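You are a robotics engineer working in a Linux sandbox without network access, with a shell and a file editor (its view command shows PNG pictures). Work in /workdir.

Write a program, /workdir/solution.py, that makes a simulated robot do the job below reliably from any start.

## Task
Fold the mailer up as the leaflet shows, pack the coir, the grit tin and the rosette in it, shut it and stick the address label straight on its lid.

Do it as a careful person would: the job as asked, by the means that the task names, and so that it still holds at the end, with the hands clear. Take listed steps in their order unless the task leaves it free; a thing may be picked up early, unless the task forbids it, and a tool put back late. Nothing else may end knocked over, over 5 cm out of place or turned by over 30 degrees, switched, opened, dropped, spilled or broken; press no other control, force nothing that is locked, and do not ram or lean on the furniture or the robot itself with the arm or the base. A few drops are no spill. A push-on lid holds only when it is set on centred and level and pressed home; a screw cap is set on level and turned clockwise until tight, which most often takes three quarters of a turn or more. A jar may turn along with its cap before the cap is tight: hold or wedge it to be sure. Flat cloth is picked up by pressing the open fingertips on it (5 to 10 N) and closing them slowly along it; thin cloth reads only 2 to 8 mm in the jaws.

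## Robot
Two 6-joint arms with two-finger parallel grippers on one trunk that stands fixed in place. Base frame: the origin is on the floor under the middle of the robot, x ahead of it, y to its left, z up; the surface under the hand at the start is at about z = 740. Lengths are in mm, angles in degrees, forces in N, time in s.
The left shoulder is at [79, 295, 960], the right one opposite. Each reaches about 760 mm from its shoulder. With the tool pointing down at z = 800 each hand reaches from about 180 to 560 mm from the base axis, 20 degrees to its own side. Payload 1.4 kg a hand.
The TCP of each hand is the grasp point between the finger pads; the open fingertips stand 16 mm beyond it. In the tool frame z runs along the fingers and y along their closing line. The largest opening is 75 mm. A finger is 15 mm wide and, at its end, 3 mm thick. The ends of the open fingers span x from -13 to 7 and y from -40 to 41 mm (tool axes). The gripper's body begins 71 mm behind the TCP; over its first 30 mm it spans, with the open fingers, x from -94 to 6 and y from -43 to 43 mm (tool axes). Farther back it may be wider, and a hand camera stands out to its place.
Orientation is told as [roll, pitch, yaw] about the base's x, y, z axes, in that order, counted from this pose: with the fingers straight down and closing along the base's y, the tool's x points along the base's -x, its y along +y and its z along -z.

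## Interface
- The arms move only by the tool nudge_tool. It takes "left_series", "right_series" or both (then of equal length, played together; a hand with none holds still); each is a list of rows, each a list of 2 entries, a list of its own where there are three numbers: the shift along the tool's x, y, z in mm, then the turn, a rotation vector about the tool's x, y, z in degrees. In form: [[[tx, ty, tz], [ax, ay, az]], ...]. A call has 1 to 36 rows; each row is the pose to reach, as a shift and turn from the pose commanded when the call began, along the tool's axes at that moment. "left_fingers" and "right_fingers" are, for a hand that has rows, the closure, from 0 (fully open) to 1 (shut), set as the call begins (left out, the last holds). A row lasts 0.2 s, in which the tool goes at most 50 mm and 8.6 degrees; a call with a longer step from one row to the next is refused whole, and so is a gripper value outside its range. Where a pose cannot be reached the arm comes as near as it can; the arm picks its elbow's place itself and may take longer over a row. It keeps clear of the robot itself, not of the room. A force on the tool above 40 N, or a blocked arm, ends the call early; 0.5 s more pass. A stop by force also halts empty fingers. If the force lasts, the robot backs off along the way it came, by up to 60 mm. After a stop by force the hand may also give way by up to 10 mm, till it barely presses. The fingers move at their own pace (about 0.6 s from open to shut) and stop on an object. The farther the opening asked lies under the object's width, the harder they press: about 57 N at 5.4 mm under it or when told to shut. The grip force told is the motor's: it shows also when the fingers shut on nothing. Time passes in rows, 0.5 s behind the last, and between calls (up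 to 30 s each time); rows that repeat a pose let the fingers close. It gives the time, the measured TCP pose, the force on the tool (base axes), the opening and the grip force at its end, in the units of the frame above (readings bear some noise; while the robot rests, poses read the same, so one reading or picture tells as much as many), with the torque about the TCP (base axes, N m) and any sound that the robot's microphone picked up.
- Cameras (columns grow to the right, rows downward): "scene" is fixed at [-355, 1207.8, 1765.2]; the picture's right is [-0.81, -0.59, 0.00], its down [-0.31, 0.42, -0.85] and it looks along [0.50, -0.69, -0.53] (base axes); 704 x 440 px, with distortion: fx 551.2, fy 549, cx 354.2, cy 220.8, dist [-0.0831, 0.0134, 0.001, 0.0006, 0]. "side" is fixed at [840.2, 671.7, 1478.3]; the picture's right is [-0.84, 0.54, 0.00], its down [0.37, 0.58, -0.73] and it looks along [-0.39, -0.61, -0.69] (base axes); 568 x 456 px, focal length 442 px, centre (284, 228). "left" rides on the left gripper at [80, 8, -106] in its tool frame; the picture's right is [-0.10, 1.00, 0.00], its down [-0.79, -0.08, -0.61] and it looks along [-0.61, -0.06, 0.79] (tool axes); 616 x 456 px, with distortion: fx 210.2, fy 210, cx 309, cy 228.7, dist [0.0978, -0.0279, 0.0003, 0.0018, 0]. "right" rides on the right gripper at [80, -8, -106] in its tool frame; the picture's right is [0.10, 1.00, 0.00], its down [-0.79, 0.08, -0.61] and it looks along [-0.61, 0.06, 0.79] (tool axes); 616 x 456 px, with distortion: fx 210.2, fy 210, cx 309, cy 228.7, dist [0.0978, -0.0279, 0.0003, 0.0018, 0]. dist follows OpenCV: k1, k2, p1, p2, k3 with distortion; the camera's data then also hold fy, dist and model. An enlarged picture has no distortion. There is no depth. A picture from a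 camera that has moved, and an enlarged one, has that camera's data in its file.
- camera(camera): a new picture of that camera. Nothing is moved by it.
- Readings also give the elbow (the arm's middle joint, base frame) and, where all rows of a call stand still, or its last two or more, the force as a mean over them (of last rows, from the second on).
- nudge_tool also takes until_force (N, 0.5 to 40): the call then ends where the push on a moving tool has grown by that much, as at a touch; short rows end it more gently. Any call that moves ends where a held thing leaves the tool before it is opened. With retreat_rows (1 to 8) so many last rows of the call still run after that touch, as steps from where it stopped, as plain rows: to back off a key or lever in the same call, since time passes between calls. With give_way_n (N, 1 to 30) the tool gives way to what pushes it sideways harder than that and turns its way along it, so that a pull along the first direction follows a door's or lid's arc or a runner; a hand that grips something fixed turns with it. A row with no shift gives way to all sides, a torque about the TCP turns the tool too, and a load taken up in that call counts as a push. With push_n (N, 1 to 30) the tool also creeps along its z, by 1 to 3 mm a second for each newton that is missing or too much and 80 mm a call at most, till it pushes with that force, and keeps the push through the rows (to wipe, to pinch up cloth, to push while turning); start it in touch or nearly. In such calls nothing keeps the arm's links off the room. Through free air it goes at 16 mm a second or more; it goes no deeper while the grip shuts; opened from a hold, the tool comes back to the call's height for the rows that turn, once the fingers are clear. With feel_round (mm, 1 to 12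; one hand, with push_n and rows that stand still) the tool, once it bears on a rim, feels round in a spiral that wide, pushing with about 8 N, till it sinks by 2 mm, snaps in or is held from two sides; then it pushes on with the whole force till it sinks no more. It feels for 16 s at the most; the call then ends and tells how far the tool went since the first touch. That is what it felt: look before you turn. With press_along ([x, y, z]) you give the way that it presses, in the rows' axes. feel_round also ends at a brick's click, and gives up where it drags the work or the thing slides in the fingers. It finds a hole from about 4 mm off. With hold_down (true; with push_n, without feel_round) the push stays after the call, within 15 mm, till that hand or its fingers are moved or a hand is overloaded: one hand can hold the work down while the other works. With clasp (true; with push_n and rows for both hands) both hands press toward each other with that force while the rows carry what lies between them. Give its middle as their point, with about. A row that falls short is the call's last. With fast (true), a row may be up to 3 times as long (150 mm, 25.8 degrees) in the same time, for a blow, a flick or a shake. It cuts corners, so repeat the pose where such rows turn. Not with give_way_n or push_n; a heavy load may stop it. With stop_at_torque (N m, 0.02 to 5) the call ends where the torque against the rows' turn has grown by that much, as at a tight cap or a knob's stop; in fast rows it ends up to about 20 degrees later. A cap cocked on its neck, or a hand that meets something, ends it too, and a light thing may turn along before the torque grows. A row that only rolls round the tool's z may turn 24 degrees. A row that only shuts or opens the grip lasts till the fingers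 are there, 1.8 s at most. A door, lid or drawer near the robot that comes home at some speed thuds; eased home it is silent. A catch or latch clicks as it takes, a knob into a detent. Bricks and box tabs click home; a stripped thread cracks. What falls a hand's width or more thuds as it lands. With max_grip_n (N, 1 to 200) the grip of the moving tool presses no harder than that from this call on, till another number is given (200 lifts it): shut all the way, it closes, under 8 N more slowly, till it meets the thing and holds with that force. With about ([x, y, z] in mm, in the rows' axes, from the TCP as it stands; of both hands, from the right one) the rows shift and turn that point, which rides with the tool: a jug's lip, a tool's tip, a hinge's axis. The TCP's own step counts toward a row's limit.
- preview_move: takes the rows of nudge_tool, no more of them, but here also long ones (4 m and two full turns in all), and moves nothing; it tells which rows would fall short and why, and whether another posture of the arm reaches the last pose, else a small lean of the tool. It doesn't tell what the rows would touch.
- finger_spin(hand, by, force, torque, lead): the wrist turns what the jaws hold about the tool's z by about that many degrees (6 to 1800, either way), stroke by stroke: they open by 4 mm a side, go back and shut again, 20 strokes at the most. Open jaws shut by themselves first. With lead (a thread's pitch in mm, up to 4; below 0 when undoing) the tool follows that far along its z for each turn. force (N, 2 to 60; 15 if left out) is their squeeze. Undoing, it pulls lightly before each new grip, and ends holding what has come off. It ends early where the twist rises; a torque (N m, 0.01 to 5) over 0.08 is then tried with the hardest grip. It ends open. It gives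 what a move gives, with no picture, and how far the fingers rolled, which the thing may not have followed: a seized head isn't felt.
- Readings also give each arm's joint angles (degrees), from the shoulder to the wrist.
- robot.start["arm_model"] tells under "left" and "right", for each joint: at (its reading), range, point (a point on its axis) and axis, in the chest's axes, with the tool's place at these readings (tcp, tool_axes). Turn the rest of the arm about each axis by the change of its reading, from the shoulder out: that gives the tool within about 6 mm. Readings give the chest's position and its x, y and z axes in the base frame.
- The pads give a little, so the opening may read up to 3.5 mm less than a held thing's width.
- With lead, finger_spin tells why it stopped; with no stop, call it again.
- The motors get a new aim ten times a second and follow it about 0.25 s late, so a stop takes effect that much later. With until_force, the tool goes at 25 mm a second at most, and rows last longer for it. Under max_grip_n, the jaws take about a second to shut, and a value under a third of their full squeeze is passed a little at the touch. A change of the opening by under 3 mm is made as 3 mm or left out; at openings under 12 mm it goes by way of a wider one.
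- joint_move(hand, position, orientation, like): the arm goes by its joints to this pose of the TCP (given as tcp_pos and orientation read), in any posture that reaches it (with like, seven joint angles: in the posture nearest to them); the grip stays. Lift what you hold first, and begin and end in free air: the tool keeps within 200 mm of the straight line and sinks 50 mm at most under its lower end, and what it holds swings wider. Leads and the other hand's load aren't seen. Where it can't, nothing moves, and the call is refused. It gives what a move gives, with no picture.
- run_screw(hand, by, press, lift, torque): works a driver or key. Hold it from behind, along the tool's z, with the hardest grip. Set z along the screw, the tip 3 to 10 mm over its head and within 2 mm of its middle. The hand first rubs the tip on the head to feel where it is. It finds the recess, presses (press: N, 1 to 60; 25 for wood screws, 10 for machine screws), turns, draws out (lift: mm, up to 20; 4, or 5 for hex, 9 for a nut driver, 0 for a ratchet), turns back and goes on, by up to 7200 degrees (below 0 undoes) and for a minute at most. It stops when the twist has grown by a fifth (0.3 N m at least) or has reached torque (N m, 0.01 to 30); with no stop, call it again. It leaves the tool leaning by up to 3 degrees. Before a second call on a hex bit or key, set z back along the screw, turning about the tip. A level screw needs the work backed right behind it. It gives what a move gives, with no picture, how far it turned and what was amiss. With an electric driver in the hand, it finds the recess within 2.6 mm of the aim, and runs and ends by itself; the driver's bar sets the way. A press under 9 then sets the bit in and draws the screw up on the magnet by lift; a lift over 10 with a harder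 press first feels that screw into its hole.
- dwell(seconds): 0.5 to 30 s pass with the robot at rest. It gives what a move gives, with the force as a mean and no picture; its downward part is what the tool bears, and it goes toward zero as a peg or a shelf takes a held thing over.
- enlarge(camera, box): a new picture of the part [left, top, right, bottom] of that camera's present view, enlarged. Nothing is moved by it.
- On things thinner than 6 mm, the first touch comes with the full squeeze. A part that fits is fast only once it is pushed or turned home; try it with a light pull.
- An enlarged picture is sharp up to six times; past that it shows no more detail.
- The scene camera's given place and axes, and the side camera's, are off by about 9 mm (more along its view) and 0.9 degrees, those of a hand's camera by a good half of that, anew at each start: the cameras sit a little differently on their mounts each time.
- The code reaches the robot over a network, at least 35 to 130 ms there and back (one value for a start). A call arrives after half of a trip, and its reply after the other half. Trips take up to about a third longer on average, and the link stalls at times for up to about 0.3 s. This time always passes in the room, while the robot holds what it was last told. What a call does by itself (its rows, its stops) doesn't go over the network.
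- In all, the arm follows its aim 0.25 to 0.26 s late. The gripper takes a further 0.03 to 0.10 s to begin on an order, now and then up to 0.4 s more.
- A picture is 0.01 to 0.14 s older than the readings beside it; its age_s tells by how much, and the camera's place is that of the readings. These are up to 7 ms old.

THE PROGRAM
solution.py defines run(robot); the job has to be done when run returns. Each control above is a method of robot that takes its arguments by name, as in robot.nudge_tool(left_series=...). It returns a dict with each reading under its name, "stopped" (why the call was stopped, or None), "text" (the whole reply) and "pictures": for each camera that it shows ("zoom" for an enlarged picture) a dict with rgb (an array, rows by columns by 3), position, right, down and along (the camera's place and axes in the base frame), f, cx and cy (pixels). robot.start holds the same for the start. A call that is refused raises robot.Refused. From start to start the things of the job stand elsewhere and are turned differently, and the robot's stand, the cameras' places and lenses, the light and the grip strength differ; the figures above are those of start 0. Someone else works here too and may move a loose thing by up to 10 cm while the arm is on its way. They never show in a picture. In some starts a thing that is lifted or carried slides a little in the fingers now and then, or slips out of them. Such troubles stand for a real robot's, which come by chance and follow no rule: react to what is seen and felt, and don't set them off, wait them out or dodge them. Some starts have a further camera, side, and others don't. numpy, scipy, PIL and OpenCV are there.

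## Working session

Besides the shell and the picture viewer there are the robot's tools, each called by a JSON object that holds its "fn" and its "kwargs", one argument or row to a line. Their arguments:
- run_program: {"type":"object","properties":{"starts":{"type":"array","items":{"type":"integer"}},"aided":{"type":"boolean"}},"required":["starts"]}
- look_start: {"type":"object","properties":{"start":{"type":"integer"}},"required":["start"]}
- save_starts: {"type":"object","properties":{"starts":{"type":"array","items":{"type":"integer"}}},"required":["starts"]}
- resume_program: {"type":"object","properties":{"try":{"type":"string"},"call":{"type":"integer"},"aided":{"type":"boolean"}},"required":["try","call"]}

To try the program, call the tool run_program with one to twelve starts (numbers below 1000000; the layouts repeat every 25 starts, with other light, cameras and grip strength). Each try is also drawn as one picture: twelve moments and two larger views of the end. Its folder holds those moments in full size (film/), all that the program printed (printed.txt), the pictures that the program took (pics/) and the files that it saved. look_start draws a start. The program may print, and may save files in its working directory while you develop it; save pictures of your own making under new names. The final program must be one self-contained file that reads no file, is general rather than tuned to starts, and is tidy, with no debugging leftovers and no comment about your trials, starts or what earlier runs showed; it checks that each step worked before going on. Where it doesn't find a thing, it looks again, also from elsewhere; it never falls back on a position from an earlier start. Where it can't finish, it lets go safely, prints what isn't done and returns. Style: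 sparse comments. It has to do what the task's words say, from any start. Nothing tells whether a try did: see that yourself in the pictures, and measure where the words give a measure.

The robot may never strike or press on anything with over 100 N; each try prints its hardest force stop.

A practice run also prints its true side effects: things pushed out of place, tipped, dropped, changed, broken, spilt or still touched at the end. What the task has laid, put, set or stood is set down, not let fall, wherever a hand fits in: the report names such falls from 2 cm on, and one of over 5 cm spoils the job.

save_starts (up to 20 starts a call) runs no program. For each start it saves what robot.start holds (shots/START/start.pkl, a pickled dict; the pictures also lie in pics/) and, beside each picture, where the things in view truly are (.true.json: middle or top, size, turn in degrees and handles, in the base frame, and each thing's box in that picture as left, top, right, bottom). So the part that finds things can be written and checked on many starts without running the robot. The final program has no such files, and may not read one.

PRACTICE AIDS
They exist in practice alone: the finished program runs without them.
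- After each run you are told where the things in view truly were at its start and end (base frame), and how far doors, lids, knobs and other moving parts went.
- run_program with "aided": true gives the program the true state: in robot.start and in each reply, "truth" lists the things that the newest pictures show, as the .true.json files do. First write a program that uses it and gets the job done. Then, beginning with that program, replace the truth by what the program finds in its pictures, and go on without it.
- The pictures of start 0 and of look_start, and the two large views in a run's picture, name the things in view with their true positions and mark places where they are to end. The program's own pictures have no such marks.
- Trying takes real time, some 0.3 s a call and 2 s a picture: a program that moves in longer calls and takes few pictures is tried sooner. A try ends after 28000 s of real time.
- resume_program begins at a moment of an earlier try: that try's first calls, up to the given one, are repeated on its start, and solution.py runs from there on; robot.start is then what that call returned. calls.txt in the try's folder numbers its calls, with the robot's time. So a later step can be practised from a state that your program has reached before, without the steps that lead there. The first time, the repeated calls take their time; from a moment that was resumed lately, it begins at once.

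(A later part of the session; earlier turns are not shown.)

```bash
cd /workdir && ls && wc -l kin.py see.py bot.py eye.py job.py dev.py && cat job.py
```

```text
__pycache__
bot.py
bs
cat.py
chk.py
ck
core.py
crop.py
dev.py
dry.py
ed.py
eye.py
hits.py
job.py
job_bak.py
job_old.py
keep
kin.py
lg
lib0.py
lint.py
model.py
pics
plotlay.py
runs
see.py
sg
shots
solution.py
solution_play.py
start0
steps.py
t1.py
t10.py
t11.py
t12.py
t13.py
t14.py
t15.py
t16.py
t17.py
t18.py
t19.py
t2.py
t20.py
t3.py
t4.py
t5.py
t6.py
t7.py
t8.py
t9.py
v
vis.py
xl.py
   55 kin.py
  247 see.py
  183 bot.py
   99 eye.py
  433 job.py
  127 dev.py
 1144 total
from eye import *
def clearance(B,M,points):
    "How far the things around stay from points that are given in the axes of M."
    P=points@M.R.T+M.o
    d=np.array([abs((P-F.o)@F.R)-size for F,size in B.things])
    return (norm(np.maximum(d,0),2)+np.minimum(d.max(2),0)).min(initial=25)
def spot(B,x,poses,turn=20,yaw=0,spare=5,slack=0):
    """The place near x and yaw where the mailer lies clear of the things around, and the hands reach their poses without meeting any.
    Its present place will do if that is worse by no more than slack."""
    now=B.place; card=(B.box.edges(now.o)[0]-now.o)@now.R; card=card[(card[:,2]<60)&(abs(card[:,1])>104)]
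    hands=np.concatenate([HAND@T.T+p-ROOM.o for _,(p,T) in poses(ROOM)]); hands=hands[(hands[:,2]<88)&(abs(hands[:,1])>120)]
    def crowding(M):
        free=clearance(B,M,card)
        return -free+3*max(8-free,0)+.1*abs(M.o[1])+.7*abs(M.yaw-yaw)+.4*abs(M.o[0]-x)-slack*(M is now)
    places=[now]+[Frame(x+dx,y,a) for dx in (-45,-30,-15,0,15) if x+dx>=280 for y in range(-130,141,10) for a in range(-turn,turn+1,4)]; best=np.inf,None
    for cost,M in sorted(zip(map(crowding,places),places),key=lambda c:c[0]):
        if cost>=best[0]: break
        cost+=2.5*max(0,12-clearance(B,M,hands))
        if cost>=best[0]: continue
        cost+=3*max(0,3-min(clearance(B,Frame(*(now.o+(M.o-now.o)*k)[:2],now.yaw+(M.yaw-now.yaw)*k),card) for k in (.3,.65)))
        cost+=4*max(0,spare-min(margin(h,pose) for h,pose in poses(M)))
        if cost<best[0]: best=cost,M
    best[1].cost=best[0]
    return best[1]
def drag(B,T,a,b,z=0,out=0):
    "Two fingertips press on the card and slide it to T."
    def P(F,h,up,pitch=None):
        A=rv((0,-(pitches[h] if pitch is None else pitch),0))@rv((-SG[h]*out,0,0))@DOWN
        return F.o+F.axes(h)@(a,b,z+up)-A@TIP,A
    pitches={h:max((0,10,20,30),key=lambda v:min(8,margin(h,P(B.place,h,90,v),P(T,h,70,v)))) for h in SG}
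    for _ in range(3):
        B.travel({h:P(B.place,h,90) for h in SG},{L:0,R:0}); M=look(B,L)
        if norm(P(M,L,90)[0]-B.cmd[L][0])<25: break
    B.go({h:P(M,h,14) for h in SG},rest=1)
    for h in SG: B.feel(h)
    goal={h:B.pose(h)[0]+P(T,h,0)[0]-P(M,h,0)[0] for h in SG}
    for _ in range(3):
        d={h:(goal[h]-B.pose(h)[0])*(1,1,0) for h in SG}; far=max(map(norm,d.values())); n=int(far/12)+1
        if far<5: break
        B.shift({h:[d[h]*min(1,i/n) for i in range(1,n+2)] for h in SG},push_n=6,along=-UP)
    for h in SG: B.level(h)
    B.shift({h:[UP*z for z in (4,15,40,70)] for h in SG}); B.sync(L,R); B.expect(T)
    B.travel({h:lookout(T,h) for h in SG}); look(B,L,15)
def off(M,T): return norm(M.o-T.o)+3*abs(M.yaw-T.yaw)
def pry_pose(M,h,z,roll=0):
    return turned(M(h,(206,162,z),lean(-15.6,5.7),pad=(0,37.5,0)),M.o+M.axes(h)@(206,95,0),M.R[:,0]*SG[h]*roll)
def pry(B,h):
    "One fingertip pins the lid, the other bears on the wing's edge, and the hand rolls the wing up."
    P=lambda M,z: pry_pose(M,h,z)
    M=approach(B,h,lambda M:P(M,80),75); B.go({h:P(M,22)},rest=1); B.settle(h); B.go({h:P(M,10)}); B.feel(h)
    inward=-M.axes(h)[:,1]; axis=np.cross(UP,inward); half=vec(0,37.5*np.sign(B.cmd[h][1][:,1]@inward),0); p=B.pose(h)[0]
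    B.shift({h:[inward*min(24,5*i) for i in range(1,8)]},push_n=3,along=-UP)
    B.shift({h:[-inward*(18-(B.pose(h)[0]-p)@inward)]*2},push_n=3,along=-UP)
    press=dict(push_n=21,along=-UP); B.shift({h:[0*UP]*5},**press)
    for _ in range(12):
        if vec(*B.last[h+'_moment'])@axis<-.0075*B.force(h)[2]: break
        B.turn(h,axis,1.2,TIP-half,**press)
    B.jaws(h,0,6,max_grip_n=9,**press)
    held=B.width(h)>62
    if held: B.turn(h,axis,36,TIP+half,**press)
    B.jaws(h,75,max_grip_n=200); B.sync(h); B.shift({h:[(UP-inward*.4)*z for z in (4,8,12,25,40)]}); B.sync(h)
    return held
def wing_pose(M,h,wall,lid,wing,skew=0,r=69,out=0,z=0):
    "The hand on its wing. wall and lid are counted from the table, and skew turns the hand in the wing's plane."
    run=vec(cd(lid),0,sd(lid)); across=vec(0,cd(wing),0)+vec(-sd(lid),0,cd(lid))*sd(wing)
    return M(h,vec(64+69*cd(wall),93+out,1.5+69*sd(wall)+z)+r*run+56*across,across*cd(skew)+run*sd(skew),-run,vec(-3,0,-2))
def pinch_wing(B,h):
    B.expect(**{h+'_wing':12}); M=approach(B,h,lambda M:wing_pose(M,h,0,0,35,out=45,z=75),46,**{h+'_wing':8})
    P=lambda out,z=0: wing_pose(M,h,0,0,35,out=out,z=z)
    B.go({h:[P(32,30),P(32,8)]},{h:46},rest=1); B.settle(h); B.feel(h,4); inward=-M.axes(h)[:,1]
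    B.shift({h:[5*UP]*2+[5*UP+inward*min(32,8*i) for i in range(1,6)]}); B.jaws(h,0,4); B.cmd[h]=P(0)[0]+B.cmd[h][0]-B.pose(h)[0],B.cmd[h][1]
    return B.width(h)>1
def pin_pose(M,h,z): return M(h,(-32,35,z),lean(-18,10),0)
def wing_spot(B,h,slack=0):
    grips=[(0,0,35,0,69,32,8),(0,0,35,0,69,45,75),(12,12,33),(25,25,30),(45,45,26,3),(70,70,20,10),(46,46,18,16)]
    return spot(B,310,lambda M:[(h,pry_pose(M,h,12,44)),(OTHER[h],pin_pose(M,OTHER[h],0))]+[(h,wing_pose(M,h,*v)) for v in grips],slack=slack)
def crease_spot(B,h):
    o=OTHER[h]; grips=[(46,46,18,16),(144,144,-10,32,69,0,-10),(160,138,-10,32,66,0,-4),(158,102,4,26,66),(100,80,6,26,66,0,14)]
    return spot(B,405,lambda M:[(h,wing_pose(M,h,*v)) for v in grips]+[(o,crease_pose(M,o,22,50,56))],yaw=4*SG[h])
def crease_pose(M,h,a,b,z,ahead=7): return M(h,(a,b,z),lean(ahead,5),0)
def take_wing(B):
    "Gets a wing between one hand's fingers."
    B.first=h=min(SG,key=lambda h:wing_spot(B,h).cost+crease_spot(B,h).cost)
    for _ in range(6):
        for _ in range(4):
            T=wing_spot(B,h,8)
            if off(B.place,T)<10: break
            drag(B,T,10,135)
        if not pry(B,h): continue
        if pinch_wing(B,h): return
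        B.jaws(h,46); B.go({h:lifted(drawn(B.cmd[h],40),60)}); review(B,h,**{h+'_wing':8})
    raise Failed('the blank could not be lifted')
def raise_back(B):
    "Swings the back wall up by the wing while the other hand pins the base."
    h=B.first; o=OTHER[h]; M=B.place
    G=lambda angle,wing,skew=0,**k: wing_pose(M,h,angle,angle,wing,skew,**k)
    H=lambda z: pin_pose(M,o,z)
    B.travel({o:H(70)},{o:0}); B.go({o:H(14)},rest=1); B.hold(o,22)
    B.go({h:[G(*v) for v in [(12,33),(25,30),(45,26,3),(70,20,10),(90,15,22),(70,16,20),(46,18,16)]]},step=12,rest=1); B.unhold(o,30*UP)
    M=crease_spot(B,h); B.go({h:G(46,18,16),o:H(40)},step=15); B.go({o:H(14)},rest=1); B.hold(o,22)
    B.go({h:[G(70,16,22),G(90,10,30),G(104,0,32),G(106,0,32,z=-10)]},step=12,rest=1); B.unhold(o,M.axes(o)@(-12,10,25))
    B.go({o:[M(o,(-55,120,60),lean(-20,10),0),M(o,(-45,210,130),lean(-14,8),0)]})
    B.go({h:[G(125,-5,32,z=-10),G(144,-10,32,z=-10)],o:M(o,(40,220,130),lean(-3,5),0)},step=16,rest=1)
    B.expect(M,back=140,lid=0,**{h+'_wing':-10})
    need(B.width(h)>1,'the wing slipped out')
def crease_back(B):
    "Presses the back wall nearly flat, so that it springs back to upright."
    h=B.first; o=OTHER[h]; M=look(B,o,12,free=False,back=10,lid=10,**{h+'_wing':8})
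    G=lambda wall,lid,wing=-10,force=0,z=0,skew=32: lead(h,wing_pose(M,h,wall,lid,wing,skew,66,z=z),force*M.R@(sd(lid),0,-cd(lid)))
    P=lambda *v: crease_pose(M,o,*v)
    B.go({o:[P(22,50,110,0),P(22,50,56)]},rest=1)
    for wall,force in ((142,3),(156,7),(167,6),(173,6),(178,5)):
        B.go({h:G(min(wall,160),138,z=-4),o:lead(o,P(64+57*cd(wall),50,2+60*sd(wall)),M.R@(-force,0,-2*force),TIP)},step=5,rest=1)
    B.go({h:[G(158,120,-3,3),G(158,102,4,4,skew=26)]},step=8,rest=1)
    B.go({h:[G(155,124,-2,skew=26),G(138,122,0,skew=26)],o:[B.cmd[o],P(20,50,60)]},step=12); B.go({o:[P(40,70,110,0),P(90,230,130,0)]})
    B.go({h:[G(120,100,4,0,8,26),G(100,80,6,0,14,26)]},step=12,rest=1); B.expect(M,back=90,lid=-22,left_back_ear=-42,right_back_ear=-42,**{h+'_wing':5})
def wall_pose(M,h,angle,wall=None,depth=34,width=0):
    "The hand at an angle to the base, with the front wall's edge on the lower finger."
    wall=angle if wall is None else wall; up=vec(-cd(angle),0,sd(angle))
    return M(h,vec(-64-69.5*cd(wall),52,1.5+69.5*sd(wall))-depth*up+width/2*vec(sd(angle),0,cd(angle)),up*cd(24)+(0,sd(24),0),0)
def reared(M,angle):
    "The box tipped backward about the foot of its back wall."
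    F=M.moved(); F.o,F.R=turned((M.o,M.R),M.o+64*M.R[:,0],M.R[:,1]*angle)
    return F
def rear_pose(M,h,angle,z=10): return wing_pose(M,h,80-angle,56-angle,5,26,66,z=z)
def front_poses(M,h):
    o=OTHER[h]; F=reared(M.moved(-10),12)
    return [(h,rear_pose(M,h,17)),(h,drawn(rear_pose(M,h,17),42)),(o,wall_pose(F,o,52,0,0,56)),(o,wall_pose(F,o,52)),(o,wall_pose(M.moved(10),o,97))]
def front_edge(B,h):
    "How high the front wall's edge stands over the table."
    wall=B.box.A['front']
    return (B.box.o+B.box.R@(-64-69.5*cd(wall),52*SG[h],69.5*sd(wall)))[2]-TABLE
def take_front(B,h):
    "Gets a finger under the front wall's edge and closes on it."
    F=B.place; F.o,F.R=B.box.o,B.box.R; pitch=np.degrees(np.arcsin(-F.R[2,0])); angle=max(50,62-pitch); wall=min(angle,B.box.A['front'])
    P=lambda *v: wall_pose(F,h,angle,*v); depth=min(34,(front_edge(B,h)-12)/sd(angle+pitch))
    B.travel({h:lifted(P(wall,0,56),40)},{h:75}); B.settle(h); B.go({h:[P(wall,0,56),P(wall,depth,58)]},step=12,rest=1)
    for k,width in ((.25,45),(.55,24),(1,0)): B.insist({h:P(wall+(angle-wall)*k,34,width)},{h:width},rest=2)
    return B.width(h)>1
def raise_front(B):
    "The box is tipped backward by the wing, so that the other hand can take the front wall and stand it up."
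    h=B.first; o=OTHER[h]; was=B.place; M=spot(B,380,lambda M:front_poses(M,h),32,12*SG[h]); half=Frame(*(was.o+M.o)[:2]/2,(was.yaw+M.yaw)/2); z=10
    print(M.o,M.yaw,M.cost)  #D
    B.go({h:[rear_pose(half,h,-20,14),rear_pose(M,h,-10,14),rear_pose(M,h,5,12),rear_pose(M,h,17)]},step=12,rest=1)
    F=reared(M,17); B.box=Mailer(F.o,F.R,B.box.A); B.expect(back=80,lid=-24)
    for attempt in range(4):
        B.travel({o:lifted(lookout(B.place,o),25)},{o:75}); look(B,o,18,5,front=2+4*attempt,back=6,lid=5,**{h+'_wing':7})
        print('edge',front_edge(B,o))  #D
        if front_edge(B,o)<36 and attempt<2: z+=28; B.go({h:rear_pose(M,h,17,z)},step=12,rest=1); B.box.o[2]+=18
        elif take_front(B,o): break
        else: B.jaws(o,75); B.leave(o,drawn(B.cmd[o],70))
    M=B.place; B.jaws(h,36); B.go({h:drawn(B.cmd[h],42)},step=15)
    for _ in range(3):
        if B.width(o)>1: B.go({o:[lifted(wall_pose(M,o,80),12),wall_pose(M,o,97)]},step=10,turn=4,rest=1)
        held=B.width(o)>1; B.expect(M,front=87 if held else 30,back=90,lid=-21,**{h+'_wing':5})
        if not held: B.jaws(o,50); B.leave(o,drawn(B.cmd[o],80)); B.travel({o:lookout(M,o)})
        M=review(B,h,0,shift=15,front=6 if held else 15,back=6,lid=6,**{h+'_wing':8})
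        if held: return
        need(B.box.A['front']>15,'the front wall was missed'); take_front(B,o)
    raise Failed('the front wall was missed')
def tow(B,h,T):
    "Slides the box, held by a wall, to T."
    B.go({h:carried(B.cmd[h],B.place,T)},step=15,turn=4,rest=2); B.expect(T)
# For each angle of an ear: how far out and how high it is pushed, and the hand's heading and leans.
BACK_EAR=vec((-46,50,26,265,4,46),(0,46,26,240,10,44),(30,42,29,220,2,45),(60,38,34,198,-24,40),(90,36,36,197,-34,22),(170,44,36,198,-37,20))
FRONT_EAR=vec((0,42,36,208,-8,8),(90,42,36,208,-12,15),(170,44,36,208,0,21))
def ear_pose(M,h,end,wall,angle,gap=4,force=0,beyond=0,up=0):
    "end is -1 for a front ear and 1 for a back ear."
    angles,*table=(BACK_EAR if end>0 else FRONT_EAR).T; r,z,cam,ahead,out=(np.interp(angle,angles,v) for v in table); r+=beyond
    n=vec(-end*cd(angle),-sd(angle),0); p=vec(end*(64+z*cd(wall)/sd(wall)-r*sd(angle)),100+r*cd(angle),z+up)-n*gap
    return lead(h,M(h,p,lean(ahead,out),cam,vec(4,0,16)),M.axes(h)@n*force)
def ear_poses(M,h):
    return [(h,ear_pose(M,h,end,88,*v)) for end,*v in ((1,-46,28,0,42),(1,-20),(1,0),(1,30),(1,60),(1,90),(1,176),(-1,0,24),(-1,176))]
def fold_ear(B,h,end):
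    "Bends an ear far enough in to stay in."
    wall='back' if end>0 else 'front'; ear=h+' '+wall+' ear'; start=-46 if end>0 and B.box.A[ear]<20 else 0; M=B.place
    P=lambda *v,**k: ear_pose(M,h,end,B.box.A[wall],*v,**k)
    behind=[M(h,(45,205,112),lean(-14,32),245),P(start,28,beyond=45,up=25),P(start,28,beyond=42),P(start,28,beyond=4)] if end>0 else [P(0,24,beyond=10,up=75),P(0,24,beyond=8)]
    B.travel({h:behind[0]},{h:0}); B.go({h:behind[1:]},rest=1)
    B.go({h:[P(a,4,2) for a in (start,start/2,0,30,60,90,120,140,160)]+[P(176,4,5)]},step=8,rest=2)
    B.go({h:[P(140),P(110),P(100,up=25),P(100,up=70)]},step=15,rest=1)
    B.expect(**{ear:85}); look(B,h,12,front=2,back=3,lid=3,**{h+'_front_ear':35 if end<0 else 2,h+'_back_ear':45 if end>0 else 5})
def fold_ears(B,h):
    for end,ear in ((1,' back ear'),(-1,' front ear')):
        for _ in range(3):
            if B.box.A[h+ear]<62: fold_ear(B,h,end)
        need(B.box.A[h+ear]>=62,'the '+h+ear+' does not stay in')
    B.travel({h:B.place(h,(-40,140,150),lean(-15,15),-130)})
def stand_walls(B,h):
    "Sets the front wall upright with the hand that holds it, and pushes the back wall upright by the wing."
    o=OTHER[h]
    for _ in range(4):
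        M=review(B,h,front=5,back=5,lid=4,**{h+'_front_ear':5,h+'_back_ear':5}); A=B.box.A; more=88.5-A['front']
        if abs(more)<2 and A['back']>86: break
        if abs(more)>=2: B.go({o:turned(B.cmd[o],M.o-64*M.R[:,0],M.R[:,1]*more)},rest=2); B.expect(front=88)
        if A['back']<=86:
            lid=A['back']+A['lid']; P=lambda a,b: M(h,(64+a+66*cd(lid),b,70+66*sd(lid)),slant(40,0),(0,0,-1))
            B.travel({h:P(40,200)}); B.go({h:[P(45,125),P(-45,125),P(10,125),P(10,200)]},step=12); B.expect(back=89)
def side_pose(M,h,b,z,out=0,w=0,force=(0,0),finger=-1,ahead=-29,a=-12):
    "finger is -1 for the inner finger and 1 for the outer one."
    up=unit(vec(np.tan(np.radians(ahead)),sd(out),cd(out)))
    return lead(h,M(h,(a,b,z),up,pad=vec(0,finger*cd(out),-finger*sd(out))*(w/2+1e-3)),M.axes(h)@vec(0,*force),TIP)
def hold_ears(B,h):
    "Pinches both ears where they meet, which keeps the front and back walls up."
    S=lambda M,b,z,a=2: side_pose(M,h,b,z,ahead=-34,a=a)
    M=approach(B,h,lambda M:S(M,130,110,-12),46,**{h+'_front_ear':5,h+'_back_ear':5})
    B.go({h:[S(M,106,90,-8),S(M,106,40),S(M,106,13)]},rest=1); B.settle(h)
    B.go({h:S(M,100,13)},{h:20},rest=1); B.settle(h); B.jaws(h,0)
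    need(B.width(h)>1,'the ears were missed'); B.expect(**{h+'_front_ear':90,h+'_back_ear':90})
def let_go(B,h,width=36):
    B.jaws(h,width); B.sync(h); B.leave(h,[drawn(B.cmd[h],15),lifted(drawn(B.cmd[h],15),95)])
def raise_side(B,h,tilt=15):
    "The other hand tips the box, so that a finger gets under the side flap and stands it up."
    o=OTHER[h]; flat=B.cmd[o]; M=approach(B,h,lambda M:side_pose(M,h,235,165,30),0); S=lambda *a,**k: side_pose(M,h,*a,**k)
    def tipped(angle): return turned(flat,flat[0]+flat[1]@TIP,M.R@(SG[h]*angle,0,0))
    def P(angle,outer,out,r=60,gap=3,force=3):
        a=angle+outer; hinge=vec(-100+203*cd(angle),203*sd(angle))
        return S(*hinge+r*vec(cd(a),sd(a))+gap*vec(sd(a),-cd(a)),out,force=force*vec(-sd(a),cd(a)))
    B.go({h:S(255,175,35),o:tipped(tilt)},turn=3,rest=1)
    B.go({h:[S(270,130,50),S(262,80,58)]},rest=1); B.go({h:P(tilt,0,62,60,10,0)},step=12,rest=1)
    for v in [(tilt,20,56),(tilt*.6,40,52),(0,62,48),(0,88,45)]:
        B.go({h:P(*v),o:tipped(v[0])},step=8,turn=3,rest=1)
    B.go({h:S(110,105,42,0,(-3,0))},step=8,rest=1)
def roll(B,h):
    "Rolls the inner wall over the ears and squeezes it down."
    M=B.place; S=lambda *a,**k: side_pose(M,h,*a,**k)
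    B.go({h:S(104,110,42,75,(-3,0))},{h:75},step=8,rest=1)
    B.go({h:[S(72,102,45,75,(-3,-2)),S(54,72,45,75,(0,-4))]},step=8,rest=1)
    for w,out,z in [(60,34,22),(52,18,17),(46,0,15),(32,0,20),(18,0,28)]:
        B.insist({h:S(106,z,out,w,(0,0),1)},{h:w},rest=2)
def seat(B,h,clicks):
    "Strokes the double wall down till its tabs are heard to click into their slots."
    M=B.place; S=lambda z: side_pose(M,h,100,z,ahead=-27,a=-8)
    for force in (10,16,7,12):
        B.go({h:S(38)},step=12,rest=1); B.settle(h,tries=1); B.jaws(h,0,6,max_grip_n=force); B.go({h:S(8)},step=4,rest=1)
        B.sync(h); B.jaws(h,18,max_grip_n=200)
        if B.clicks>=clicks: break
    B.jaws(h,30); B.sync(h); B.leave(h,[S(50),S(100)]); B.expect(**{h+'_outer':85,h+'_top':82,h+'_inner':98})
def hold_side(B,h):
    S=lambda M,z: side_pose(M,h,100,z,ahead=-30,a=0)
    M=approach(B,h,lambda M:S(M,105),36,shift=5); B.go({h:S(M,85)},rest=1); B.settle(h); B.go({h:S(M,30)},rest=1); B.settle(h); B.jaws(h,0)
    need(B.width(h)>5,'the side wall was missed')
def side_poses(M,h): return [(h,side_pose(M,h,*v)) for v in ((235,165,30),(262,80,58),(160,57,62),(54,72,45,75),(100,92))]
def first_ears(B):
    h=B.first; o=OTHER[h]
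    tow(B,o,spot(B,385,lambda M:ear_poses(M,h))); B.hold(o,18); B.expect(front=87); review(B,h)
    fold_ears(B,h); stand_walls(B,h); hold_ears(B,h); B.unhold(o,0*UP); let_go(B,o,30)
def second_ears(B):
    h=B.first; o=OTHER[h]; review(B,o,0,front=3)
    tow(B,h,spot(B,385,lambda M:ear_poses(M,o)+side_poses(M,o))); review(B,o); fold_ears(B,o)
def lock_side(B,h):
    clicks=B.clicks+2; raise_side(B,h); roll(B,h); seat(B,h,clicks)
    if B.clicks<clicks:
        review(B,h,**{h+'_outer':14,h+'_top':12,h+'_inner':12}); need(B.box.A[h+' outer']>82,'the '+h+' wall does not lock')
    B.expect(**{h+'_outer':90,h+'_top':85,h+'_inner':95})
def first_side(B):
    o=OTHER[B.first]; lock_side(B,o); hold_side(B,o); let_go(B,B.first,40)
    B.expect(**{B.first+'_front_ear':84,B.first+'_back_ear':80})
PACKING=Frame(375,10,0)
def second_side(B):
    h=B.first; o=OTHER[h]; review(B,h,0,**{h+'_front_ear':8,h+'_back_ear':8})
    tow(B,o,spot(B,385,lambda M:side_poses(M,h))); lock_side(B,h)
    B.travel({h:lookout(B.place,h)}); B.travel({h:lookout(PACKING,h)}); tow(B,o,PACKING); let_go(B,o,40); review(B,o)
# For each of the goods: its widths, where along the box it lands and where it is slid to, and the hand's lean.
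GOODS={'coir':((44,64),-49,-49,20),'grit tin':((51,),21,10,14),'rosette':((43,),65,59,8)}
def grasp(place,side,tilt):
    "A hand that closes across side and leans toward it, with its fingertips at place."
    T=axes(-UP*cd(tilt)-side*sd(tilt),side)
    return place-T@vec(3,0,16),T
def best_grasp(name,F):
    "The heading, lean and width with which a thing is best taken."
    widths,_,_,least=GOODS[name]; turns=[(F.yaw+90*k,widths[k%2]) for k in range(4)] if name=='coir' else [(turn,widths[0]) for turn in range(0,360,15)]
    def worth(g):
        reach=margin(L,*(grasp(F.o+UP*z,g[0],g[1]) for z in (10,80)))
        return min(reach,8)+reach/50+g[0][1]/4-(g[1]-least)/3-(g[2]-widths[0])/2
    return max(((rv(UP*turn)[:,0],least+more,width) for turn,width in turns for more in (0,6,12)),key=worth)
def fetch(B,name):
    "Takes one of the goods off the board; gives the lean of the hand."
    side,tilt,width=best_grasp(name,B.seen[name]); opening=min(75,width+24)
    F=close_in(B,L,name,lambda F:grasp(F.o+UP*80,*best_grasp(name,F)[:2]),opening)
    side,tilt,width=min((best_grasp(name,F),(side,tilt,width)),key=lambda g:(name!='coir')*-g[0]@B.cmd[L][1][:,0]); G=lambda z: grasp(F.o+UP*z,side,tilt)
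    B.go({L:G(45)},{L:min(75,width+24)},rest=1); B.settle(L); B.go({L:G(16)},step=12,rest=1); B.settle(L,tries=1); B.feel(L,4); foot=B.tip(L)[2]-TABLE
    need(foot<20,'a finger landed on the '+name)
    B.go({L:G(foot+4)},rest=1); B.jaws(L,0,6,max_grip_n=12); need(abs(B.width(L)-width)<8,'the '+name+' was missed')
    need(B.go({L:[G(foot+20),G(75)]},step=15),'the '+name+' slipped')
    return tilt
def put(B,name,tilt):
    _,land,b,_=GOODS[name]; P=lambda M,b,z: grasp(M.o+M.R@(-2,b,z),M.R[:,1],tilt)
    B.travel({L:P(B.place,190,100)},step=25); M=approach(B,L,lambda M:P(M,land,105)); B.settle(L)
    need(B.go({L:[P(M,land,30),P(M,land,10),P(M,b,8)]},step=12,rest=1),'the '+name+' did not go in')
    B.jaws(L,B.width(L)+8,max_grip_n=200); B.go({L:[P(M,b+10*sd(tilt),25),P(M,b+30*sd(tilt),115)]},step=20)
def unpacked(B):
    "The goods that are not seen in the box."
    M=approach(B,L,lambda M:M(L,(-15,20,135),lean(-15,5)),0); cam=B.shot(L).view(B.err)
    for name in GOODS: B.judge_thing(name,spy(cam,name,3,M,90),cam)  #D
    return [name for name in GOODS if spy(cam,name,3,M,90) is None]
def pack(B):
    left=list(GOODS)
    for _ in range(4):
        try:
            scout(B,L,*left)
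            for name in left: put(B,name,fetch(B,name))
        except Failed as trouble:
            print(trouble)  #D
            B.jaws(L,min(75,B.width(L)+12),max_grip_n=200); B.go({L:lifted(B.cmd[L],max(0,880-B.cmd[L][0][2]))})
        left=unpacked(B)
        if not left: return
    raise Failed('not packed: '+', '.join(left))
def lid_angle(B): return B.box.A['back']+B.box.A['lid']-90
def on_lid(lid,u,v=0):
    "A point u along the lid from its hinge and v off its inner face; lid is counted from upright."
    return vec(64-u*sd(lid)-v*cd(lid),0,70+u*cd(lid)-v*sd(lid))
def hold_front(B,h,b,out):
    P=lambda M,z,a=-63: M(h,(a,b,z),lean(0,out),0)
    M=approach(B,h,lambda M:P(M,120,-80),30); B.go({h:[P(M,85),P(M,45)]},rest=1); B.settle(h); B.jaws(h,0)
    need(B.width(h)>1,'the front wall was missed')
def leave_front(B,h):
    B.jaws(h,30); B.sync(h); B.shift({h:[B.place.axes(h)@(-z/8,z/3,z) for z in (10,30,50,80,110)]}); B.travel({h:lookout(B.place,h)})
def turn_wing(B,h):
    "Pinches a wing and turns it forward."
    M=B.place; lid=lid_angle(B); wing=max(B.box.A[h+' wing'],-lid/2); P=lambda lid,wing: wing_pose(M,h,90,90+lid,wing,38,72)
    B.travel({h:drawn(P(lid,wing),60)},{h:44}); B.go({h:P(lid,wing)},rest=1); B.jaws(h,0)
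    if B.width(h)>1: B.go({h:[P(lid+(8-lid)*k,wing+(104-wing)*k) for k in (.25,.5,.75,1)]+[P(4,80),P(0,56)]},step=12,rest=1)
    B.jaws(h,30); B.leave(h,drawn(B.cmd[h],55))
    B.expect(lid=lid/2+90-B.box.A['back'],**{h+'_wing':45}); review(B,h,0,shift=12,lid=8,**{h+'_wing':22})
def squeeze_wing(B,h):
    "The front finger pushes a wing inward, and the jaws press it onto the lid."
    M=B.place; lid=lid_angle(B); run=on_lid(lid,1)-on_lid(lid,0)
    def P(b,ahead,width,force=0):
        pose=M(h,on_lid(lid,64,ahead-width/2)+(0,b,0),run*sd(24)+(0,cd(24),0),-run)
        return lead(h,pose,M.axes(h)@(0,-force,0),TIP)
    B.travel({h:drawn(P(150,36,60),45)},{h:60}); B.go({h:P(150,36,60)},rest=1); B.settle(h); B.go({h:[P(75,34,60,2),P(54,26,60,2)]},step=10,rest=1)
    for b,ahead,width in ((49,22,42),(48,19,29),(48,15,19)): B.insist({h:P(b,ahead,width,1)},{h:width},rest=2)
    B.insist({h:P(56,28,46)},{h:46}); B.leave(h,[P(105,32,46),drawn(P(130,32,46),50)])
    B.expect(**{h+'_wing':85}); review(B,h,0,shift=12,lid=8,**{h+'_wing':22})
def fold_wing(B,h):
    review(B,h,0,lid=8,**{h+'_wing':8})
    for _ in range(5):
        if B.box.A[h+' wing']<40: turn_wing(B,h)
        elif B.box.A[h+' wing']<78: squeeze_wing(B,h)
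    need(B.box.A[h+' wing']>70,'the '+h+' wing does not stay in')
def fold_flaps(B):
    B.travel({L:lookout(B.place,L)}); hold_front(B,R,66,23); fold_wing(B,L); leave_front(B,R); hold_front(B,L,52,42); fold_wing(B,R)
def tuck(B):  #D
    for _ in range(3):
        if B.box.A['tuck']<35: fold_tuck(B,R)
    leave_front(B,L); need(B.box.A['tuck']>30,'the tuck flap does not stay in')
def way(angle): return vec(-sd(angle),0,cd(angle))
def tuck_pose(M,h,lid,angle):
    "The hand on the tuck flap, whose angle is counted from upright."
    out=np.interp(angle,[20,70],[38,28])
    return M(h,on_lid(lid,125)+30*way(angle)+(0,35,0),way(max(angle,3))*cd(out)+(0,sd(out),0),0)
def fold_tuck(B,h):
    M=review(B,h,56,lid=8,tuck=8); lid=lid_angle(B); now=lid+B.box.A['tuck']; P=lambda *v: tuck_pose(M,h,*v)
    B.travel({h:drawn(P(lid,now),70)}); B.go({h:P(lid,now)},rest=1); B.jaws(h,0)
    if B.width(h)>1: B.go({h:[P(-5,max(now,25)),P(-8,50),P(-12,76),P(-30,80),P(-10,62),P(-5,48)]},step=12,turn=5,rest=1)
    B.jaws(h,30); B.leave(h,drawn(B.cmd[h],70),rest=1); B.expect(lid=-10,tuck=50); review(B,h,shift=12,lid=8,tuck=22)
def shut_pose(M,h,lid,tuck,width,tilt,force=0,gap=2):
    "The near fingertip on the tuck flap."
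    pose=M(h,on_lid(lid,125)+45*way(lid+tuck)-gap*way(lid+tuck+90)+(0,10,0),lean(-tilt,8),0,pad=way(tilt+90)*width/2)
    return lead(h,pose,M.R@way(lid+tuck+90)*force,TIP)
def shut(B,h):
    "One hand tips the lid forward and bends the tuck flap in; the other presses the lid home."
    o=OTHER[h]; M=B.place; lid=lid_angle(B); tuck=B.box.A['tuck']; P=lambda *v: shut_pose(M,h,*v); start=P(lid,tuck,75,28,0,18)
    B.travel({h:drawn(start,35)},{h:75}); B.go({h:start},rest=1); B.settle(h)
    B.go({h:[P(lid+4,tuck,75,26),P(20,tuck+8,75,20,1),P(22,80,75,17,2)]},step=8,rest=1)
    for v in [(22,92,62,14,3),(22,106,54,12,3),(24,120,48,8,2)]: B.insist({h:P(*v)},{h:v[2]},step=8,rest=1)
    for lid in (36,48,56,63,69): B.insist({h:P(lid,120,48,lid-25,1)},step=8,rest=1)
    Q=lambda lid,gap: M(o,on_lid(lid,55,-gap)+(0,45,0),lean(-3,25),0)
    B.travel({o:Q(70,70)},{o:0}); B.go({o:Q(70,0)},step=10,rest=1); B.insist({h:drawn(B.cmd[h],50)},step=8,rest=1)
    B.go({o:[Q(lid,-3) for lid in (80,86,92)]},step=5,rest=1); B.hold(o,15)
    B.go({h:lifted(carried(B.cmd[h],M,M.moved(-20,SG[h]*60)),20)}); B.travel({h:lookout(M,h)}); B.unhold(o,70*UP)
    B.expect(lid=85,tuck=90,left_wing=90,right_wing=90); review(B,o,shift=15,lid=14,tuck=8)
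def shut_box(B):
    shut(B,L); need(lid_angle(B)>85,'the lid does not stay shut')
def label_pose(F,slew,tilt,z,back=0,a=0,roll=0):
    "The right hand on the outer front corner of the label, which is bent up by tilt; z is the height of the bend."
    end=way(90-tilt); up=end*cd(slew)+(0,sd(slew),0); bend=vec(a-15.3,39,z)
    pose=F(R,bend+end*16+up*back,up,np.cross(way(-tilt),up))
    return turned(pose,F.o+F.axes(R)@(bend*(1,.45,1)),-roll*F.R[:,0])
PEEL=[(26,71,28),(22,71),(22,90,0,0,8),(24,150)]
def slews(F):
    "The angles by which the hand may slew outward at the feeder, the best first."
    return sorted(range(-30,46,5),key=lambda slew:abs(slew)/8-min(10,margin(R,*[label_pose(F,slew,*v) for v in PEEL])))
def stick_pose(M,slew,z,back=0):
    return label_pose(M,slew,24,70+z,back,61.3-np.sqrt(61.3**2-min(z,30)**2),-8*min(1,z/30))
def press_pose(M,a,b,z): return M(L,(a,b,70+z),lean(5,20),0)
def watch_pose(M): return M(L,(50,105,175),lean(0,15))
def turn_box(B):
    "Turns the shut box so that the hand with the label can reach its lid."
    slew=slews(B.seen['label'])[0]
    poses=lambda M:[(R,stick_pose(M.moved(turn=turn),slew,*v)) for v in ((70,),(2,),(2,40)) for turn in (-8,0)]+[(L,press_pose(M,32,-33,10)),(L,watch_pose(M))]
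    for _ in range(4):
        T=spot(B,410,poses,52,slack=20)
        print(slew,T.o,T.yaw,T.cost)  #D
        if off(B.place,T)<10: break
        drag(B,T,0,75,70,14)
def peel(B):
    "Pinches a corner of the label that stands over the feeder, and peels it up from there."
    park(B,L,R); F=close_in(B,R,'label',lambda F:F(R,(-45,0,165),lean(-10,0)),36); ranked=slews(F)
    slew=next((v for v in ranked if all(B.reaches(R,label_pose(F,v,*pose)) for pose in PEEL)),ranked[0]); P=lambda *v,**k: label_pose(F,slew,*v,**k); B.grip=slew
    print(slew)  #D
    B.travel({R:P(35,110,30)},{R:36}); B.travel({R:P(*PEEL[0])}); B.settle(R); B.go({R:P(22,71)},step=10,rest=1); B.settle(R)
    B.go({R:P(22,75)},{R:14},rest=2); B.jaws(R,0,4); pinched=B.tip(R)[2]
    for z,roll in ((79,2),(83,4),(86,6),(88,8),(90,10),(92,12)):
        B.go({R:P(22,z,roll=roll)},step=10,rest=2)
        if B.tip(R)[2]>pinched+7: break
    for z in (96,104): B.go({R:P(22,z)},step=10,rest=2); need(B.force(R)[2]>-14,'the label does not come off')
    B.go({R:P(*PEEL[3])},step=12,turn=2)
def held_label(B,slew):
    "How far the label has shifted and turned in the fingers, or None if it is not seen there."
    (p,T),(p0,T0)=B.pose(R),label_pose(ROOM,slew,0,0); Q=T@T0.T
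    return slip(B.shot(L).view(B.err),p+Q@(ROOM.o+(-15.3,-39,0)-p0),Q)
def dab(B,M,*spots):
    for a,b in spots:
        B.go({L:[press_pose(M,a,b,24),press_pose(M,a,b,9)]},rest=1); B.feel(L,12); B.shift({L:[UP*z for z in (5,15,30,30)]}); B.sync(L)
def stick(B):
    "Lays the label's far end on the lid, pins it and draws the fingers off the near end."
    slew=B.grip; M=review(B,L,0)
    B.travel({R:stick_pose(M,slew,80)},step=20); B.go({R:stick_pose(M,slew,62)},rest=1); B.settle(R)
    B.travel({L:watch_pose(M)}); found=held_label(B,slew); print('slip',found)
    need(found is not None,'the label is not in the hand')
    P=lambda *v: stick_pose(M.moved(*-found[:2]),slew-found[2],*v)
    B.go({R:P(55)},rest=1); B.settle(R); B.go({R:[P(z) for z in (44,36,28,20,11,2)]},step=3,rest=2)
    B.travel({L:press_pose(M,32,0,50)}); dab(B,M,(32,0),(32,-33)); B.go({L:[press_pose(M,8,-33,18),press_pose(M,8,-33,8)]},rest=1); B.hold(L,15)
    B.jaws(R,12); B.go({R:P(2,40)},step=5,rest=1); B.unhold(L,25*UP); B.go({R:P(65,50)}); B.travel({R:lookout(M,R)})
def press(B):
    M=B.place; dab(B,M,(0,0),(32,33),(0,33),(-30,33),(-30,-33),(-30,0))
    B.go({L:press_pose(M,-30,0,60)}); M=review(B,L,lid=6,tuck=6); F=spy(B.shot(L).view(B.err),'label',70,M,60); print(F and (M.local(L,F.o),F.yaw-M.yaw)); B.pic(L,'a6'); B.pic(R,'a7')
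def prepare(B):
    B.box=survey(B); B.set_gauge(B.box)  #D
    scout(B,L,*GOODS); scout(B,R,'label'); B.things=obstacles(B)
STAGES=[prepare,take_wing,raise_back,crease_back,raise_front,first_ears,second_ears,first_side,second_side,pack,fold_flaps,tuck,shut_box,turn_box,peel,stick,press]
```

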